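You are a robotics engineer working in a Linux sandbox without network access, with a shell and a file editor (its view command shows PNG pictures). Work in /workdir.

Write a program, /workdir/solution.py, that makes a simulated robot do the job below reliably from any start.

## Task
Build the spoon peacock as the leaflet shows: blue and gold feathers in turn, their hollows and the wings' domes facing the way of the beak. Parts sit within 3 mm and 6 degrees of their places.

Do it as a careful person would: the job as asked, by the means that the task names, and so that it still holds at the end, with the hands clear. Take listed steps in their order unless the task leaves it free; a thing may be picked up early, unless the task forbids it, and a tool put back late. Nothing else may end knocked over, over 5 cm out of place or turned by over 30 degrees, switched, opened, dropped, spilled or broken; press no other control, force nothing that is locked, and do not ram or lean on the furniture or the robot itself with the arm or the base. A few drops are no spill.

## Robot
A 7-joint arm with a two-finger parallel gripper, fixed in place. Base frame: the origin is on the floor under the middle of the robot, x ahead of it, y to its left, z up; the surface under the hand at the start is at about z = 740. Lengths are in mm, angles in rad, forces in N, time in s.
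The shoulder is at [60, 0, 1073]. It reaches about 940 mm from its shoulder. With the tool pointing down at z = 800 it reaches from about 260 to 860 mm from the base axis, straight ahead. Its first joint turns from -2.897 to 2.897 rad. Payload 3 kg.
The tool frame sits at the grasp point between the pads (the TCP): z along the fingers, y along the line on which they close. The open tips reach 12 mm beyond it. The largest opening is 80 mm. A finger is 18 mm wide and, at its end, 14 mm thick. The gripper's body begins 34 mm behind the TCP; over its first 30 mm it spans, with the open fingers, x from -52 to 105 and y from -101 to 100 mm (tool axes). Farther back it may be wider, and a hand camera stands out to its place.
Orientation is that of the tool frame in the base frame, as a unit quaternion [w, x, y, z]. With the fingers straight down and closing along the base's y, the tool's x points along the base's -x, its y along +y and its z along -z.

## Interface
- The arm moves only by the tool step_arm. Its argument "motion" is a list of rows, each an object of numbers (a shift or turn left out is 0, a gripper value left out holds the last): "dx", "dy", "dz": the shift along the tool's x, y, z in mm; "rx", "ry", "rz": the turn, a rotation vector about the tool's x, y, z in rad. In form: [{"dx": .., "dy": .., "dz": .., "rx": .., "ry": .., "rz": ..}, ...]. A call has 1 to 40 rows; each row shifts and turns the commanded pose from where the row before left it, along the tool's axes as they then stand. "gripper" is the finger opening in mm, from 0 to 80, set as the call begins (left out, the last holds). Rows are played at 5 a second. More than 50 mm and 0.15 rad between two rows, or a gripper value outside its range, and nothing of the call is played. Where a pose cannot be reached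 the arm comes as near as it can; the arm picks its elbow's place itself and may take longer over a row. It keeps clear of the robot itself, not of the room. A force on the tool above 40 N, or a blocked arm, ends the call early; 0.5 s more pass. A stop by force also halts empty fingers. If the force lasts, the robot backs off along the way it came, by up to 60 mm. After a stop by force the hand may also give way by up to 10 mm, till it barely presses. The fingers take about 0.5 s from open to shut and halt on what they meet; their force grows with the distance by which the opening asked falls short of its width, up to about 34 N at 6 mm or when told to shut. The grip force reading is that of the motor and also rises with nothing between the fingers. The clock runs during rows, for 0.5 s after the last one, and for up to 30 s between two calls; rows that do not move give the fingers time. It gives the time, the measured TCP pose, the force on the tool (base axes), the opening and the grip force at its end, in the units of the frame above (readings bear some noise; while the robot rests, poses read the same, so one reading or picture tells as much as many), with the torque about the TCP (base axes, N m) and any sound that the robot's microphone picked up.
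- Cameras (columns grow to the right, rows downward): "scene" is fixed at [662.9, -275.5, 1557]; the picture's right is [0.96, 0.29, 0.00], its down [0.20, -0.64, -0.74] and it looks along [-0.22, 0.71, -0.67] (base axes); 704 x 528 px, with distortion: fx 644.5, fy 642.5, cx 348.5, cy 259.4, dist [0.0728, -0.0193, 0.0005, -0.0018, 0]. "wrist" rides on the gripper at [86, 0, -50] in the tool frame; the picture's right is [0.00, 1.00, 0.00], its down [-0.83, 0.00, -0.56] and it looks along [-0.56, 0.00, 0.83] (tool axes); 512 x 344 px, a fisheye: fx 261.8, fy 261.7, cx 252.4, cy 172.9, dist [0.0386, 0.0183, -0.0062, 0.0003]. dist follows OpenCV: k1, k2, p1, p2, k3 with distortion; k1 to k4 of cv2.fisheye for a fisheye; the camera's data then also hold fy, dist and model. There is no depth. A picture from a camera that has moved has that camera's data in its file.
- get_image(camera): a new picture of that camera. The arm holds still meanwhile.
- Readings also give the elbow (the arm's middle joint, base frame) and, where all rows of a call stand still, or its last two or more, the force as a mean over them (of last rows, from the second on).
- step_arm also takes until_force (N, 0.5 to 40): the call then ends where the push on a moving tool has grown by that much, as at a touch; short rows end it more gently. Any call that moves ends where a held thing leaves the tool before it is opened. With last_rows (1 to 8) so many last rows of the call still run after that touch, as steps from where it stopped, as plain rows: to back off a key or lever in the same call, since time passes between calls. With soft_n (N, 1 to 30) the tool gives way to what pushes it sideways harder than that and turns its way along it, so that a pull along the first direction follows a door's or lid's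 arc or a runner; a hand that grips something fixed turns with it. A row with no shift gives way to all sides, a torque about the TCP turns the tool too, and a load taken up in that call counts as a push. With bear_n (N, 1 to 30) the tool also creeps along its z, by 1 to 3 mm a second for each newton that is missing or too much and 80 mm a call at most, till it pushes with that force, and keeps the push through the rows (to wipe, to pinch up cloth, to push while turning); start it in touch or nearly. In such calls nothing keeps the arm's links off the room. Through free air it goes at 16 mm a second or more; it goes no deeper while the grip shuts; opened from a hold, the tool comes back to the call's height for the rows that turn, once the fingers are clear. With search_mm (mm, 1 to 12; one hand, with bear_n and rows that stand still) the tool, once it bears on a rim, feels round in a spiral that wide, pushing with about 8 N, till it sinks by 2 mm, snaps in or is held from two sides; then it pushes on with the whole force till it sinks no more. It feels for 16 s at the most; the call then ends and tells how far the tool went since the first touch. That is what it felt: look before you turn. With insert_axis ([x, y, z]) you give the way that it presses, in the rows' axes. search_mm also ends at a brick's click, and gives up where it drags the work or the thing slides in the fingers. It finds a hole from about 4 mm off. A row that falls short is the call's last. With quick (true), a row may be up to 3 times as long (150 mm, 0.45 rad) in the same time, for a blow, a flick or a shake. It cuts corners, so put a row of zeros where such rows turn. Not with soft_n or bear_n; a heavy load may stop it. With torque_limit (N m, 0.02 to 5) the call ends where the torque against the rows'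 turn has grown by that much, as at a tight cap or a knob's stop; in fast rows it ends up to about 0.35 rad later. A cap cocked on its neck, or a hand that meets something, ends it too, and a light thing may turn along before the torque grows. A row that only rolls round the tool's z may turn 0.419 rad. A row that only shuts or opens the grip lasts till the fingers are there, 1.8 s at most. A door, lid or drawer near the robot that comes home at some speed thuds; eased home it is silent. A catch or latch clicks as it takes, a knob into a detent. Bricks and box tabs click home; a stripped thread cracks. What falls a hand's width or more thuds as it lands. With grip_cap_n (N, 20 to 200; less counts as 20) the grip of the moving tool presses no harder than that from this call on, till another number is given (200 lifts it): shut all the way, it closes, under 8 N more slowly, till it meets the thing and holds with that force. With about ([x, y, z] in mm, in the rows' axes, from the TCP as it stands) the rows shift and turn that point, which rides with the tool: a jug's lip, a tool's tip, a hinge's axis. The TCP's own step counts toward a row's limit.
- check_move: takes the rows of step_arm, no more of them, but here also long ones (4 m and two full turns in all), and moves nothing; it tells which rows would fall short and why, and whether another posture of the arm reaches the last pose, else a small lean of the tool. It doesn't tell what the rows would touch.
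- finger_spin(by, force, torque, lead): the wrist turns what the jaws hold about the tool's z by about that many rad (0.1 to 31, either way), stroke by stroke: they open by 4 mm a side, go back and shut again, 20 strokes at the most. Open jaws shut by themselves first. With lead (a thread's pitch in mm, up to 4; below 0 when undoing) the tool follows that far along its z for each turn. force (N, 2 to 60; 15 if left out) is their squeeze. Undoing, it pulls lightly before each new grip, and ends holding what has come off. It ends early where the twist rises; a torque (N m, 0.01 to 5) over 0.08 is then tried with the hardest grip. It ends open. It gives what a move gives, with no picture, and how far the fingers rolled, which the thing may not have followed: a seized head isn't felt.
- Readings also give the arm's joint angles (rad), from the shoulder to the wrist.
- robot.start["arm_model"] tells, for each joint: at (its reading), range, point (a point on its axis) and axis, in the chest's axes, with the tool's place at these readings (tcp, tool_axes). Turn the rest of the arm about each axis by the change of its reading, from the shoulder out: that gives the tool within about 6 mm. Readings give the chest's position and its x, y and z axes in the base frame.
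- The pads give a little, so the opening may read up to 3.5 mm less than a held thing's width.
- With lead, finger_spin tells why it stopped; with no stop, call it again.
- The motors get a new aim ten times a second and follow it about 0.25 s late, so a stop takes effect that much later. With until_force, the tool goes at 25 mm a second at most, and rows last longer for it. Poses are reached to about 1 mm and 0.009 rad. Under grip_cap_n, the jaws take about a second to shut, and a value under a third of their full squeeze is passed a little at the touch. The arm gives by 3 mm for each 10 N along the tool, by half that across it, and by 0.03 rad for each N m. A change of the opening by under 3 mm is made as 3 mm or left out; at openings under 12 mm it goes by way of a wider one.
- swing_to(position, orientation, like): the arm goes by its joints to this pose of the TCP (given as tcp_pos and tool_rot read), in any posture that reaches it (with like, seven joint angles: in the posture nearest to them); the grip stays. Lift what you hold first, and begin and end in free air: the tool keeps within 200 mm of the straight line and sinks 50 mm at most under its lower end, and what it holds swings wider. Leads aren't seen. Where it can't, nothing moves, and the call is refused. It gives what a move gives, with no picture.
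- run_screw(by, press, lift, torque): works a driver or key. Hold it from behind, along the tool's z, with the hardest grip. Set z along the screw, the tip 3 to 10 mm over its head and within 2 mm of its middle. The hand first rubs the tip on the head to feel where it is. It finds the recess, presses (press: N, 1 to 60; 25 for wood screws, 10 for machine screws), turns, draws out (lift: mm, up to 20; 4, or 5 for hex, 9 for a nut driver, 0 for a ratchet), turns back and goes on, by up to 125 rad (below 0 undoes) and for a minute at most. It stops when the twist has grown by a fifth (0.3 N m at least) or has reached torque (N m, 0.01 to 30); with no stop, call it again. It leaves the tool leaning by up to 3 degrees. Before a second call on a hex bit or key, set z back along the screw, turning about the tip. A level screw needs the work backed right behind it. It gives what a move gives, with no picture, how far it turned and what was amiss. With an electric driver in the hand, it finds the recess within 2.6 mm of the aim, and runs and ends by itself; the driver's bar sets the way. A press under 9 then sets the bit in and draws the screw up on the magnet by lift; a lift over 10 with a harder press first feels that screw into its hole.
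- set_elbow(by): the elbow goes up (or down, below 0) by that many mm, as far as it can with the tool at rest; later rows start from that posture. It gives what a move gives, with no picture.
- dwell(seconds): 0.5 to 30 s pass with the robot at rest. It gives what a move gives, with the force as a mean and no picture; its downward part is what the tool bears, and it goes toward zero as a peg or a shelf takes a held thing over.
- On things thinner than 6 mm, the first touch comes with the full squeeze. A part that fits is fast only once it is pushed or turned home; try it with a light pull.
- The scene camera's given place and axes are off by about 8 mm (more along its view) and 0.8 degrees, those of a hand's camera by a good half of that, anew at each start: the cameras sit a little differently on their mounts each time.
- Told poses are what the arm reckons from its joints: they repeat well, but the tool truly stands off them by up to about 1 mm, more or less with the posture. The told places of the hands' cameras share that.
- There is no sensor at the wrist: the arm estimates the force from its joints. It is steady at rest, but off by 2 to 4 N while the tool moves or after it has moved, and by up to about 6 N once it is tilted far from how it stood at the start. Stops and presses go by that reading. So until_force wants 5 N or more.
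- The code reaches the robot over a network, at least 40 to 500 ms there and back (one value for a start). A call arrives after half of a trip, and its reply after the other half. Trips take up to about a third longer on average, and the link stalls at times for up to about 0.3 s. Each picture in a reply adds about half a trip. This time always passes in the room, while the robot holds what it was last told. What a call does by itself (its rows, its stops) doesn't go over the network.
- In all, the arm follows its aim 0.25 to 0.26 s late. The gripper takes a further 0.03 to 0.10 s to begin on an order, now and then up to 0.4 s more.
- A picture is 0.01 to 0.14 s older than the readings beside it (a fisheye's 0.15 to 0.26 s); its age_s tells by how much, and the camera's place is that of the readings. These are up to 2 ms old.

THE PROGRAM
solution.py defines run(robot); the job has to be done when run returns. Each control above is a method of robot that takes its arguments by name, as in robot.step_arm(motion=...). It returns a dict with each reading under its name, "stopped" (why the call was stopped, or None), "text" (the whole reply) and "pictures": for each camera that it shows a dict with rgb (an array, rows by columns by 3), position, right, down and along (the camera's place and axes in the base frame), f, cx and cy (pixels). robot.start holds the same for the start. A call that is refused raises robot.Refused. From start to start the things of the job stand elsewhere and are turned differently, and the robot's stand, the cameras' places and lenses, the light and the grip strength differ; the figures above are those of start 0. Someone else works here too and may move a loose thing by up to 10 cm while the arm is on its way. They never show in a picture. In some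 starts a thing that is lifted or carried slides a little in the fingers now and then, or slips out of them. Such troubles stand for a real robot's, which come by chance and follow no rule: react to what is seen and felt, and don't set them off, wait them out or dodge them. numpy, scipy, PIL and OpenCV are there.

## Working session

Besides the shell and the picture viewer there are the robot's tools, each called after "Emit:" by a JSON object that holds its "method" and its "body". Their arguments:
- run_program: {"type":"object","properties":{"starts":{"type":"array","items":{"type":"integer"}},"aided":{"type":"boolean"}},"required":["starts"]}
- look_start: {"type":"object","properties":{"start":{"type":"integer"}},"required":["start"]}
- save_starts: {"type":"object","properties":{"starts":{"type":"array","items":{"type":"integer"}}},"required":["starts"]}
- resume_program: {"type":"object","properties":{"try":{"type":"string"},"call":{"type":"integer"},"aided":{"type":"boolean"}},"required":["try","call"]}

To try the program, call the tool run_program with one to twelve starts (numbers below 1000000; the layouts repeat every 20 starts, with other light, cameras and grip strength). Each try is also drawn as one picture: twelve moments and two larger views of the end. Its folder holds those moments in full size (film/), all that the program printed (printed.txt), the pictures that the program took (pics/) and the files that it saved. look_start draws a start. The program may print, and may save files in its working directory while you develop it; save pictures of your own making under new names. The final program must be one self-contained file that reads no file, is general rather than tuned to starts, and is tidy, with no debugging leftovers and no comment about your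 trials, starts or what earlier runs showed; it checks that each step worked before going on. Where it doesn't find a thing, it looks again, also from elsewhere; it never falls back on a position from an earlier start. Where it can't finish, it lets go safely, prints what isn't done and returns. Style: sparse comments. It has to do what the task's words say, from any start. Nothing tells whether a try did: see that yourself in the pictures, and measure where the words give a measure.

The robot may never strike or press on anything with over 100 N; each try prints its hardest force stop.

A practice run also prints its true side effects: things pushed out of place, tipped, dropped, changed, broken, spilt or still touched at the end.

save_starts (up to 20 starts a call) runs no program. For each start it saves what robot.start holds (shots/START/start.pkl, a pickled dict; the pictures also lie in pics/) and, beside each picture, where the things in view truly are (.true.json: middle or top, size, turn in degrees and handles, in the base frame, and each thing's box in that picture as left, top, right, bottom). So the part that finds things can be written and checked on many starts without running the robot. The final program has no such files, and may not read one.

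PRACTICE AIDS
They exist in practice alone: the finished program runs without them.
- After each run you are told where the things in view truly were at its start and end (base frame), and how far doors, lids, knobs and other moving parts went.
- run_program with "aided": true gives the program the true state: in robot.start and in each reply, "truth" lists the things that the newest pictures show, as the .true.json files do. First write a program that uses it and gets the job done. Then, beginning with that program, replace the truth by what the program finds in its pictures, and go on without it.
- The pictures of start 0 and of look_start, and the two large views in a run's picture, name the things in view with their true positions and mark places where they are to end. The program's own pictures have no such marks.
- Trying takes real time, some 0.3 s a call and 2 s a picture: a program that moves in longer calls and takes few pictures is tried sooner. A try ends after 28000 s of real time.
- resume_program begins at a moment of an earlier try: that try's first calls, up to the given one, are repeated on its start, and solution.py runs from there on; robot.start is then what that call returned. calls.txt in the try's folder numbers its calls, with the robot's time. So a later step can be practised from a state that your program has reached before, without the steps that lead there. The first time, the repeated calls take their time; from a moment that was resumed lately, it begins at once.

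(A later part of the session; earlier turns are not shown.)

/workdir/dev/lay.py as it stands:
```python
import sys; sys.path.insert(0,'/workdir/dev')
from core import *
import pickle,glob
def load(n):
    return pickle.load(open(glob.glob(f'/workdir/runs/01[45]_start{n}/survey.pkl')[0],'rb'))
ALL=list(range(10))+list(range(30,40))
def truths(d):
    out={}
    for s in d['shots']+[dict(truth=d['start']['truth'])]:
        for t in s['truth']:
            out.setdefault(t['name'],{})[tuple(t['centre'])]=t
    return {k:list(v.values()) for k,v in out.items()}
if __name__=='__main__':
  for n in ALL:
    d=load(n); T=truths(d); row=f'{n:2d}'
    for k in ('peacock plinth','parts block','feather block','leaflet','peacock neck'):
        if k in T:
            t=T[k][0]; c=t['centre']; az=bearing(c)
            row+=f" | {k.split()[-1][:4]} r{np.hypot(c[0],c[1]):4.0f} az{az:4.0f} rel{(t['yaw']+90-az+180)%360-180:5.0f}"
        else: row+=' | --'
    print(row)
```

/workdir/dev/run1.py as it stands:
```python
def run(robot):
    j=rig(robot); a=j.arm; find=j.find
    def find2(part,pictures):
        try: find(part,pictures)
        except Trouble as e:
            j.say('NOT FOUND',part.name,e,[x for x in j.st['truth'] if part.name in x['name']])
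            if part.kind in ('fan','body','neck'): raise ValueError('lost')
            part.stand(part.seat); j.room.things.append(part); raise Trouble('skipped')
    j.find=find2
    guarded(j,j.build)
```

```bash
cd /workdir && wc -l src/*.py dev/dbg.py dev/run1.py dev/shots.py dev/fake.py && ls runs | tail -20
```

```text
   99 src/a_geometry.py
  161 src/b_shapes.py
  284 src/c_arm.py
  196 src/d_eye.py
  123 src/e_survey.py
  123 src/f_parts.py
  177 src/g_job.py
  152 src/h_plan.py
  241 src/i_handle.py
  100 dev/dbg.py
   10 dev/run1.py
   38 dev/shots.py
   42 dev/fake.py
 1746 total
021_start43
021_start44
021_start45
021_start46
021_start47
021_start48
021_start49
021_start50
022_start40
022_start41
022_start42
022_start43
022_start44
022_start45
022_start46
022_start47
022_start48
022_start49
022_start50
022_start52
```

```bash
cd /workdir && cat src/a_geometry.py src/b_shapes.py
```

```text
"""Builds the spoon peacock.

Lengths are in mm and angles in degrees, except for joint angles and rotation vectors.
Poses are 4x4 matrices. In the frame of every part, z is up and the beak's way is -y.
"""
import itertools

import cv2
import numpy as np
from scipy.spatial import ConvexHull, cKDTree
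from scipy.spatial.transform import Rotation

EYE = np.eye(4)


class Trouble(Exception):
    """A step did not work."""


class Moved(Trouble):
    """Something is not where it was last seen."""


class Slipped(Trouble):
    """What was held has left the fingers."""


# ---------------------------------------------------------------- geometry

def unit(v):
    v = np.asarray(v, float)
    return v / np.maximum(np.linalg.norm(v, axis=-1, keepdims=True), 1e-12)


def frame(rotation=EYE[:3, :3], position=(0, 0, 0)):
    pose = np.eye(4)
    pose[:3, :3], pose[:3, 3] = rotation, position
    return pose


def shift(x=0, y=0, z=0):
    return frame(position=(x, y, z))


def turn(vector):
    return frame(Rotation.from_rotvec(vector).as_matrix())


def rx(angle):
    return turn([np.radians(angle), 0, 0])


def ry(angle):
    return turn([0, np.radians(angle), 0])


def rz(angle):
    return turn([0, 0, np.radians(angle)])


def inv(pose):
    return frame(pose[:3, :3].T, -pose[:3, :3].T @ pose[:3, 3])


def apply(pose, points):
    return np.asarray(points, float) @ pose[:3, :3].T + pose[:3, 3]


def rotvec(poses):
    return Rotation.from_matrix(poses[..., :3, :3]).as_rotvec()


def twist(x):
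    """Pose from a shift and a rotation vector in degrees."""
    return shift(*x[:3]) @ turn(np.radians(x[3:]))


def untwist(pose):
    return np.r_[pose[:3, 3], np.degrees(rotvec(pose))]


def bearing(v):
    return np.degrees(np.arctan2(v[1], v[0]))


def raised(pose, height):
    return shift(z=height) @ pose


def line(a, b, step, angle):
    """Poses from a (left out) to b, at most step and angle apart."""
    d, w = b[:3, 3] - a[:3, 3], rotvec(inv(a) @ b)
    n = int(np.ceil(max(np.linalg.norm(d) / step, np.degrees(np.linalg.norm(w)) / angle, 1)))
    return [shift(*(d * t)) @ a @ turn(w * t) for t in np.arange(1, n + 1) / n]


def hand(point, yaw, lean=0):
    """Tool pointing down at point, its camera toward yaw and its body leaning toward the camera."""
    return shift(*point) @ rz(yaw) @ ry(lean) @ rx(180)


# ---------------------------------------------------------------- shapes

def box(x, y, z):
    """Corners of a box; a single number is a half width."""
    return np.array(list(itertools.product(*[(-s, s) if np.isscalar(s) else s for s in (x, y, z)])), float)


def lathe(profile, n=20):
    angles = np.arange(n) * 2 * np.pi / n
    return np.array([(r * np.cos(a), r * np.sin(a), z) for r, z in profile for a in angles])


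def egg(radii, centre, n=20):
    h = np.linspace(-np.pi / 2, np.pi / 2, n // 2 + 1)
    return lathe(zip(np.cos(h) + 1e-3, np.sin(h)), n) * radii + centre


def rod(a, b, radius, end_radius=None, n=8):
    axis = np.subtract(b, a)
    z = unit(axis)
    x = unit(np.cross(z, [0.3, 0.5, 0.8]))
    profile = [(radius, 0), (end_radius or radius, np.linalg.norm(axis))]
    return apply(frame(np.c_[x, np.cross(z, x), z], a), lathe(profile, n))


def strap(knots, thickness):
    """Solids along (half width, y, z) knots, with an oval section."""
    knots = np.array(knots, float)
    across = np.cross(unit(np.gradient(knots * (0, 1, 1), axis=0)), (1, 0, 0))
    t = (np.arange(10)[:, None] + 0.5) * np.pi / 5
    rings = [knot * (0, 1, 1) + knot * (1, 0, 0) * np.cos(t) + thickness / 2 * way * np.sin(t)
             for knot, way in zip(knots, across)]
    return [np.vstack(pair) for pair in zip(rings, rings[1:])]


def bowl(width, length, centre, depth):
    """A spoon's bowl, with its dome at y = depth."""
    t = np.arange(28) * 2 * np.pi / 28
    outline = np.c_[width * np.sin(t) * (1 - 0.17 * np.cos(t)), 0 * t, length * np.cos(t)]
    rings = [(1, -0.85 * np.sign(depth))] + [(s, depth * (1 - s ** 2.4)) for s in (1, 0.9, 0.75, 0.55, 0.3, 0.05)]
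    return np.vstack([outline * s + (0, y, centre) for s, y in rings])


class Shape:
    """A union of convex solids: its edges serve the eye, its skin the clearance checks."""

    def __init__(self, solids, edge_step=1.5, skin_step=4.0, seams=True):
        self.corners = np.vstack(solids)
        self.faces, edges, skin = [], [], []
        for index, solid in enumerate(solids):
            hull = ConvexHull(solid)
            planes = hull.equations
            self.faces.append(planes[np.unique(planes.round(4), axis=0, return_index=True)[1]])
            for face, (triangle, neighbours) in enumerate(zip(hull.simplices, hull.neighbors)):
                skin.append(self.fill(solid[triangle], skin_step))
                for k, other in enumerate(neighbours):
                    if other > face and planes[face, :3] @ planes[other, :3] < 0.99999:
                        a, b = solid[np.delete(triangle, k)]
                        length = np.linalg.norm(b - a)
                        n = max(1, round(length / edge_step))
                        edges += [np.r_[a + (b - a) * (i + 0.5) / n, unit(b - a), planes[face, :3],
                                        planes[other, :3], length / n, index] for i in range(n)]
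        edges = np.array(edges)
        for index, planes in enumerate(self.faces):
            outside = (edges[:, :3] @ planes[:, :3].T + planes[:, 3]).max(1) > (-0.02 if seams else 0.02)
            edges = edges[outside | (edges[:, 13] == index)]
        self.points, self.tangents, self.left, self.right = np.split(edges[:, :12], 4, axis=1)
        self.lengths, self.owner = edges[:, 12], edges[:, 13]
        self.crease = (self.left * self.right).sum(1) < 0.6
        self.lengths = self.lengths * np.where(np.abs(self.points / (4.1, 1.1, 2.1)).max(1) < 1, 4, 1)  # a tang's tip counts more
        skin = np.vstack([self.corners] + skin)
        self.skin = skin[np.unique((skin / skin_step).round(), axis=0, return_index=True)[1]]
        self.middle = self.skin.mean(0)
        self.balls = [(s.mean(0), np.linalg.norm(s - s.mean(0), axis=1).max()) for s in solids]

    @staticmethod
    def fill(triangle, step):
        n = int(np.linalg.norm(triangle - np.roll(triangle, 1, 0), axis=1).max() / step) + 1
        i, j = np.triu_indices(n + 1)
        return np.c_[i, j - i, n - j] / n @ triangle

    def hides(self, points, eye, owner=None):
        hidden = np.zeros(len(points), bool)
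        sight = unit(points - eye)
        for index, (planes, (centre, radius)) in enumerate(zip(self.faces, self.balls)):
            near = (sight @ (centre - eye)) ** 2 > (centre - eye) @ (centre - eye) - radius ** 2
            near = np.flatnonzero(near if owner is None else near & (owner != index))
            if not len(near):
                continue
            a = points[near] @ planes[:, :3].T + planes[:, 3] + 0.05
            b = planes[:, :3] @ eye + planes[:, 3] + 0.05
            t = a / np.where(a == b, 1e-9, a - b)
            hidden[near] |= np.where(b < a, t, 0).max(1).clip(0) < np.where(b > a, t, 1).min(1).clip(None, 1)
        return hidden

    def outline(self, eye):
        """Indices of the edge points that show from eye."""
        sight = unit(eye - self.points)
        a, b = (self.left * sight).sum(1), (self.right * sight).sum(1)
        shown = np.flatnonzero(((a > 0) != (b > 0)) | (self.crease & (a > 0.1) & (b > 0.1)))
        return shown[~self.hides(self.points[shown], eye, self.owner[shown])]


def make_shapes():
    def tang(length):
        return np.vstack([box(2.6, 0.5, (0, 0.1)), box(4, 1, (2, length))])

    def socket(pose, length):
        return apply(pose, box(6.3, 3.45, (-length, 0)))

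    fan_rim = [(54.6 * np.sin(a), y, 54.6 * np.cos(a))
               for a in np.radians(np.arange(-63, 64, 18)) for y in (-3.85, 3.85)]
    spine = np.c_[np.linspace(3.5, 3, 11), (0.2, -1.7, -2.6, -2.4, -0.3, 2.3, 3.9, 4.4, 4.2, 2.1, -2.3),
                  (20, 25, 29, 33, 39, 46, 52, 57, 62, 68, 76)]
    pins = [lathe([(3, 28), (3, 79), (2, 80)]) + (x, -16, 0) for x in (-12, 12)]
    pegs = [lathe([(3, 20), (3, 30)], 8) + (x, 50, 0) for x in (-77, -53)]
    return {
        "leaflet": Shape([apply(rx(60), box(210, (0, 297), (-1, 0))), box(210, (0, 150), (0, 1))], 12, 14),
        "block": Shape([box(105, 100, (0, 20)), box((40, 50), (65, 75), (20, 50))] + pegs, 5, 9),
        "rack": Shape([box(100, 65, (0, 20))], 5, 9),
        "plinth": Shape([box(69.55, 54.55, (0, 27.6)), box(5, (33, 43), (28, 68))] + pins, 2.5, 6),
        "fan": Shape([np.array(fan_rim + [(0, -3.85, -4.8), (0, 3.85, -4.8)]), box(7.3, 7.3, (-28, 2.4))]),
        "feather": Shape([np.vstack([tang(20), box(2.35, 1, (90, 91))]), bowl(14, 23.8, 112, 6.1)]),
        "tube": Shape([lathe([(5.85, 0), (5.85, 34)])]),
        "body": Shape([egg((23, 34.8, 18), (0, 0, 36.2), 28), socket(shift(0, -21.9, 70), 24)]
                      + [socket(shift(28.3 * s, 12.1, 62.5) @ ry(45 * s), 24) for s in (-1, 1)]
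                      + [lathe([(5.5, 0), (5.5, 25)]) + (x, 0, 0) for x in (-12, 12)]),
        "wing": Shape([tang(25), bowl(18.1, 29, 53, -8.1)]),
        "neck": Shape([tang(21), egg((8.3, 10.6, 7.4), (0, -5.5, 81.4)), socket(shift(0, -4, 102), 17),
                       rod((0, -13, 80.4), (0, -29.4, 79.1), 3.2, 0.3)] + strap(spine, 1.9), seams=False),
        "crest": Shape([tang(28)] + [s for x, z in ((-11, 46), (0, 48), (11, 46))
                                     for s in (egg(2.5, (x, 0, z), 10), rod((x / 5, 0, 27), (x, 0, z), 1.1))], 1.0, 3),
    }


class Thing:
    """A shape whose pose is kept relative to what carries it."""

    def __init__(self, name, shape, parent=None, local=EYE):
        self.name, self.shape, self.parent, self.local = name, shape, parent, local

    @property
    def pose(self):
        return self.local if self.parent is None else self.parent.pose @ self.local

    @pose.setter
    def pose(self, pose):
        self.local = pose if self.parent is None else inv(self.parent.pose) @ pose

    def rest_on(self, parent):
        pose, self.parent = self.pose, parent
        self.pose = pose

    def stack(self):
        """This thing and those that bear it, from the lowest up."""
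        return (self.parent.stack() if isinstance(self.parent, Thing) else []) + [self]

    def rides(self, other):
        return any(other in (thing, thing.parent) for thing in self.stack())
```

```bash
cd /workdir && cat src/c_arm.py
```

```text
# ---------------------------------------------------------------- arm

BOARDS = ("block", "rack", "plinth")


def hand_boxes(opening):
    """Lower and upper corners of boxes round the hand, in the tool frame."""
    h = opening / 2
    boxes = [((-20, -103, -64), (20, 103, -34)), ((-31, -104, -122), (31, 104, -64)),
             ((-53, -18, -81), (-20, 18, -41)), ((75, -16, -84), (114, 16, -41)), ((20, -8, -104), (90, 8, -62)),
             ((-47, -92, -160), (47, 47, -105))]
    for near, far, low, high in ((h, h + 14.5, -8, 12), (h + 4, h + 20, -15, -8), (h + 10, h + 27, -34, -15)):
        boxes += [((-9.5, near, low), (9.5, far, high)), ((-9.5, -far, low), (9.5, -near, high))]
    return np.array(boxes, float)


class Chain:
    """Kinematics of the arm, for many postures at once."""

    def __init__(self, start):
        model, chest = start["arm_model"], np.array(start["chest position"])
        self.zero = np.array(model["at"])
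        self.low, self.high = np.array(model["range"]).T
        self.points, self.axes = np.array(model["point"]) + chest, unit(model["axis"])
        axes = Rotation.from_matrix(np.array(model["tool_axes"]).T).as_matrix()
        self.tool = frame(axes, np.array(model["tcp"]) + chest)

    def forward(self, q):
        pose = np.tile(EYE, (len(q), 1, 1))
        axes, points = [], []
        for angle, axis, point in zip((q - self.zero).T, self.axes, self.points):
            axes.append(pose[:, :3, :3] @ axis)
            points.append(pose[:, :3, :3] @ point + pose[:, :3, 3])
            cross = np.cross(np.eye(3), axis)
            step = np.tile(EYE, (len(q), 1, 1))
            step[:, :3, :3] += np.sin(angle)[:, None, None] * cross + (1 - np.cos(angle))[:, None, None] * cross @ cross
            step[:, :3, 3] = point - step[:, :3, :3] @ point
            pose = pose @ step
        return pose @ self.tool, np.stack(axes, 1), np.stack(points, 1)

    def solve(self, goals, seeds):
        """Elbow-up postures near the seeds, and how much room each leaves (below 0: out of reach)."""
        q = np.array(np.broadcast_to(seeds, (len(goals), 7)))
        for iteration in range(30):
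            pose, axes, points = self.forward(q)
            error = np.c_[(goals - pose)[:, :3, 3] / 300, rotvec(goals[:, :3, :3] @ pose[:, :3, :3].transpose(0, 2, 1))]
            jac = np.concatenate([np.cross(axes, pose[:, None, :3, 3] - points) / 300, axes], 2)
            inverse = jac @ np.linalg.inv(jac.transpose(0, 2, 1) @ jac + 1e-3 * np.eye(6))
            wish = -((2 * q - self.low - self.high) / (self.high - self.low)) ** 9
            wish[:, 2] -= 0.5 * q[:, 2]
            wish = wish[..., None] * (iteration < 24)
            step = (wish + inverse @ (error[..., None] - jac.transpose(0, 2, 1) @ wish))[..., 0]
            q = np.clip(q + step / np.maximum(1, np.abs(step).max(1, keepdims=True) / 0.4), self.low, self.high)
        room = np.minimum(q - self.low, self.high - q).min(1)
        room = np.minimum(room, np.minimum(q[:, 3] - 0.5, 2 * np.hypot(q[:, 5], q[:, 4] / 8)))
        return q, np.where(np.linalg.norm(error, axis=1) < 0.004, room, -1)

    def postures(self, goals):
        """The roomiest posture for each goal."""
        goals = np.tile(goals, (2, 1, 1))
        azimuth = np.arctan2(goals[:, 1, 3], goals[:, 0, 3] - self.points[0, 0])
        roll = (azimuth + np.pi - np.arctan2(goals[:, 1, 0], goals[:, 0, 0])) % (2 * np.pi)
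        seeds = np.tile([0, 0.2, 0, 2.0, 0, 0.9, 0], (len(goals), 1))
        seeds[:, 0], seeds[:, 6] = azimuth, roll - np.repeat([0, 2 * np.pi], len(goals) // 2)
        q, room = self.solve(goals, np.clip(seeds, self.low, self.high))
        q, room = q.reshape(2, -1, 7), room.reshape(2, -1)
        best = (np.minimum(room, 0.6) - 0.2 * np.abs(q[..., 2]) * (room > 0)).argmax(0), np.arange(room.shape[1])
        return q[best], room[best]


class Room:
    """What stands on the table."""

    def __init__(self, table):
        self.table, self.things = table, []

    def cloud(self, skip=()):
        clouds = [apply(t.pose, t.shape.skin) for t in self.things if t not in skip]
        return np.vstack(clouds + [np.zeros((1, 3))])

    def ground(self, points):
        """Height of the table or the board under each point."""
        heights = np.full(points.shape[:-1], self.table)
        for board in self.things:
            if board.name in BOARDS:
                size = board.shape.corners[:8].max(0)
                heights[(np.abs(apply(inv(board.pose), points)[..., :2]) < size[:2]).all(-1)] = self.table + size[2]
        return heights

    def settled(self, shape, pose, reach=24):
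        """The pose after it has tipped and sunk until its middle lies lowest."""
        tilts = np.radians(np.mgrid[-1:1.01:0.08, -1:1.01:0.08, :1].reshape(3, -1).T * reach)
        for tilts in (tilts, tilts / 10):
            middle = apply(pose, shape.middle)
            points = (apply(pose, shape.skin) - middle) @ Rotation.from_rotvec(-tilts).as_matrix() + middle
            lifts = (self.ground(points) - points[..., 2]).max(1)
            best = (lifts + 2 * (tilts ** 2).sum(1)).argmin()
            pose = shift(*middle + (0, 0, lifts[best])) @ turn(tilts[best]) @ shift(*-middle) @ pose
        return pose

    def clearance(self, poses, opening, cloud, joints=None, load=()):
        """Per pose, the least gap from the hand, the forearm and the load to the cloud and the table."""
        boxes = np.array([*hand_boxes(opening), *load])
        middle, half = boxes.mean(1), (boxes[:, 1] - boxes[:, 0]) / 2
        gaps = []
        for k, pose in enumerate(poses):
            gap = (apply(pose, middle)[:, 2] - half @ np.abs(pose[2, :3])).min() - self.table
            local = apply(inv(pose), cloud)
            local = local[((local > boxes.min((0, 1)) - 60) & (local < boxes.max((0, 1)) + 60)).all(1)]
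            outside = np.maximum(np.abs(local[:, None] - middle) - half, 0)
            gap = min(gap, np.sqrt((outside ** 2).sum(2).min(initial=3600)))
            if joints is not None:
                elbow, wrist = joints[k, 3], joints[k, 5]
                balls = np.array([apply(pose, (0, 0, -185)), apply(pose, (0, 0, -235)), wrist,
                                  0.8 * wrist + 0.2 * elbow, 0.55 * wrist + 0.45 * elbow])
                high = cloud[cloud[:, 2] > balls[:, 2].min() - 130]
                reach = np.linalg.norm(high[:, None] - balls, axis=2).min(initial=130)
                gap = min(gap, min(reach, balls[:, 2].min() - self.table) - 65)
            gaps.append(gap)
        return np.array(gaps)


class Arm:
    """Moves the tool, and keeps track of the commanded pose."""

    def __init__(self, robot, room):
        self.robot, self.room, self.chain = robot, room, Chain(robot.start)
        self.reading = robot.start
        self.aim = self.pose
        self.held, self.width = None, 0.0

    @property
    def pose(self):
        w, x, y, z = self.reading["tool_rot"]
        return frame(Rotation.from_quat([x, y, z, w]).as_matrix(), self.reading["tcp_pos"])

    @property
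    def opening(self):
        return self.reading["opening"]

    @property
    def force(self):
        return np.array(self.reading["force"])

    def play(self, poses, **options):
        """Goes through the poses, a row each. Returns whether the last one was reached."""
        for first in range(0, len(poses), 40):
            rows = []
            for pose in poses[first:first + 40]:
                step = inv(self.aim) @ pose
                row = np.r_[step[:3, 3].round(1), rotvec(step).round(3)]
                rows.append(dict(zip(("dx", "dy", "dz", "rx", "ry", "rz"), row.tolist())))
                self.aim = self.aim @ shift(*row[:3]) @ turn(row[3:])
            self.reading = self.robot.step_arm(motion=rows, **options)
            short = self.reading["stopped"] or "out of reach" in self.reading["text"]
            if short:
                self.aim = self.pose
            if self.held is not None and self.opening < max(0.7, self.width - 4):
                thing, self.held = self.held, None
                thing.rest_on(None)
                self.room.things.remove(thing)
                raise Slipped(f"the {thing.name} slipped out of the fingers")
            if short:
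                return False
        return True

    def go(self, *goals, step=30, angle=6, **options):
        """Straight lines, with a rest at each goal."""
        poses, last = [], self.aim
        for goal in goals:
            poses += line(last, goal, step, angle) + [goal]
            last = goal
        return self.play(poses, **options)

    def grip(self, opening):
        self.play([self.aim] * 3, gripper=float(opening))
        return self.opening

    def seize(self, thing, width):
        if self.grip(0) < 0.7 or abs(self.opening - width + 0.5) > (1.7 if width < 10 else 3.5):
            return False
        self.held, self.width = thing, self.opening
        thing.rest_on(self)
        return True

    def release(self, opening, parent):
        self.held.rest_on(parent)
        self.held = None
        self.grip(opening)

    def creep(self, goals, point=(0, 0, 0), tolerance=0.45):
        """Goes from goal to goal, and corrects the aim until a point on the tool is on their line."""
        lag, way = np.zeros(3), unit((goals[-1] - goals[0])[:3, 3])
        for k, goal in enumerate(goals + goals[-1:] * 4, 1):
            if not self.go(shift(*lag) @ goal, step=5, until_force=10):
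                return False
            error = apply(goal, point) - apply(self.pose, point)
            if k >= len(goals) and np.linalg.norm(error - 0.6 * way * (way @ error)) < tolerance:
                break
            lag = np.clip(lag + 0.5 * error, -3, 3)
        return True

    def carried(self):
        return [t for t in self.room.things if self.held is not None and t.rides(self.held)]

    def load(self):
        """Boxes round what the hand carries, in the tool's frame."""
        chunks = [apply(inv(self.pose) @ t.pose, chunk) for t in self.carried()
                  for chunk in np.array_split(t.shape.skin[np.argsort(t.shape.skin[:, 2])], 5)]
        return [(chunk.min(0), chunk.max(0)) for chunk in chunks]

    def way_out(self, pose, cloud, load):
        """A pose at or beside this one from which the tool can go straight up."""
        enough = min(15, 0.7 * self.room.clearance([pose], self.opening, cloud, load=load)[0])
        best, widest = pose, -np.inf
        for step in ((0, 0, 0), (0, 0, -40), (0, 35, 0), (0, -35, 0), (35, 0, 0), (-35, 0, 0), (0, 0, -100)):
            via = pose @ shift(*step)
            way = line(pose, via, 8, 5) + line(via, raised(via, 200), 10, 5)
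            gap = self.room.clearance(way, self.opening, cloud, load=load).min()
            if gap > widest + 1 and (not any(step) or self.chain.postures([via, raised(via, 60)])[1].min() > 0.05):
                best, widest = via, gap
            if widest >= enough:
                break
        return best

    def ladder(self, pose, seed, heights):
        """Poses over this one, drawn in toward the base where the arm runs short, and their postures."""
        inward = -unit(pose[:3, 3] * (1, 1, 0))
        rungs = np.array([[shift(*inward * pull) @ raised(pose, max(0, height - pose[2, 3]))
                           for pull in range(0, 241, 30)] for height in heights])
        q, room = self.chain.solve(rungs.reshape(-1, 4, 4), seed)
        q, room = q.reshape(len(heights), -1, 7), room.reshape(len(heights), -1)
        fits = room >= np.clip(0.8 * room[0, 0], 0.02, 0.25)
        count = int(np.cumprod(fits.any(1)).sum())
        chosen = np.arange(count), fits.argmax(1)[:count]
        return rungs[chosen], q[chosen]

    def route(self, goal):
        """Stretches of a clear way to the goal: out, up, across by the joints, down and in."""
        cloud, load = self.room.cloud(self.carried()), self.load()
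        q_goal, room = self.chain.postures([goal])
        if room[0] < 0.02:
            raise Trouble("a pose is out of reach")
        ends = np.array([self.way_out(pose, cloud, load) for pose in (self.aim, goal)])
        gaps = self.room.clearance(ends, self.opening, cloud, load=load)
        heights = ends[:, 2, 3].min() + np.array([0, 30, 60, 100, 140, 190, 240, 300, 370, 450])
        (up, q_up), (down, q_down) = map(self.ladder, ends, (self.reading["joint angles"], q_goal[0]), [heights] * 2)
        best, margin = None, 0.35
        for k in range(min(len(up), len(down))):
            climb = line(up[max(k - 1, 0)], up[k], 10, 5) + line(down[max(k - 1, 0)], down[k], 10, 5)
            if self.room.clearance(climb, self.opening, cloud, load=load).min() < min(2, 0.3 * gaps.min()):
                break
            n = int(np.abs(q_down[k] - q_up[k]).max() / 0.04) + 2
            poses, _, joints = self.chain.forward(np.linspace(q_up[k], q_down[k], n))
            away = np.linalg.norm(poses[:, None, :3, 3] - ends[:, :3, 3], axis=2) + np.c_[np.arange(n), np.arange(n)[::-1]]
            wanted = np.minimum(25, (0.7 * gaps + 0.15 * away).min(1))
            share = ((self.room.clearance(poses, self.opening, cloud, joints, load) + 0.5) / np.maximum(wanted, 0.5)).min()
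            if share > margin:
                best, margin = [ends[:1], up[:k + 1], [*poses[1:-1], down[k]], down[k::-1], [goal]], share
            if margin >= 1:
                break
        if best is None:
            raise Trouble("no clear way was found")
        return best

    def travel(self, goal):
        step, angle = (45, 8) if self.held is None else (32, 6)
        for _ in range(3):
            poses, last = [], self.aim
            for stretch in self.route(goal):
                moved = len(poses)
                for pose, after in zip(stretch, [*stretch[1:], None]):
                    if not np.allclose(pose, last) and (after is None or len(line(last, after, step, angle)) > 1):
                        poses += line(last, pose, step, angle)
                        last = pose
                poses += [last] * (len(poses) > moved)
            if self.play(poses):
                self.aim = self.aim @ twist(untwist(inv(self.aim) @ self.pose) * np.repeat([0.5, 0.3], 3))
                return
            if self.reading["stopped"]:
                raise Moved("the arm was stopped on its way")
        raise Trouble("the arm does not get to its goal")
```

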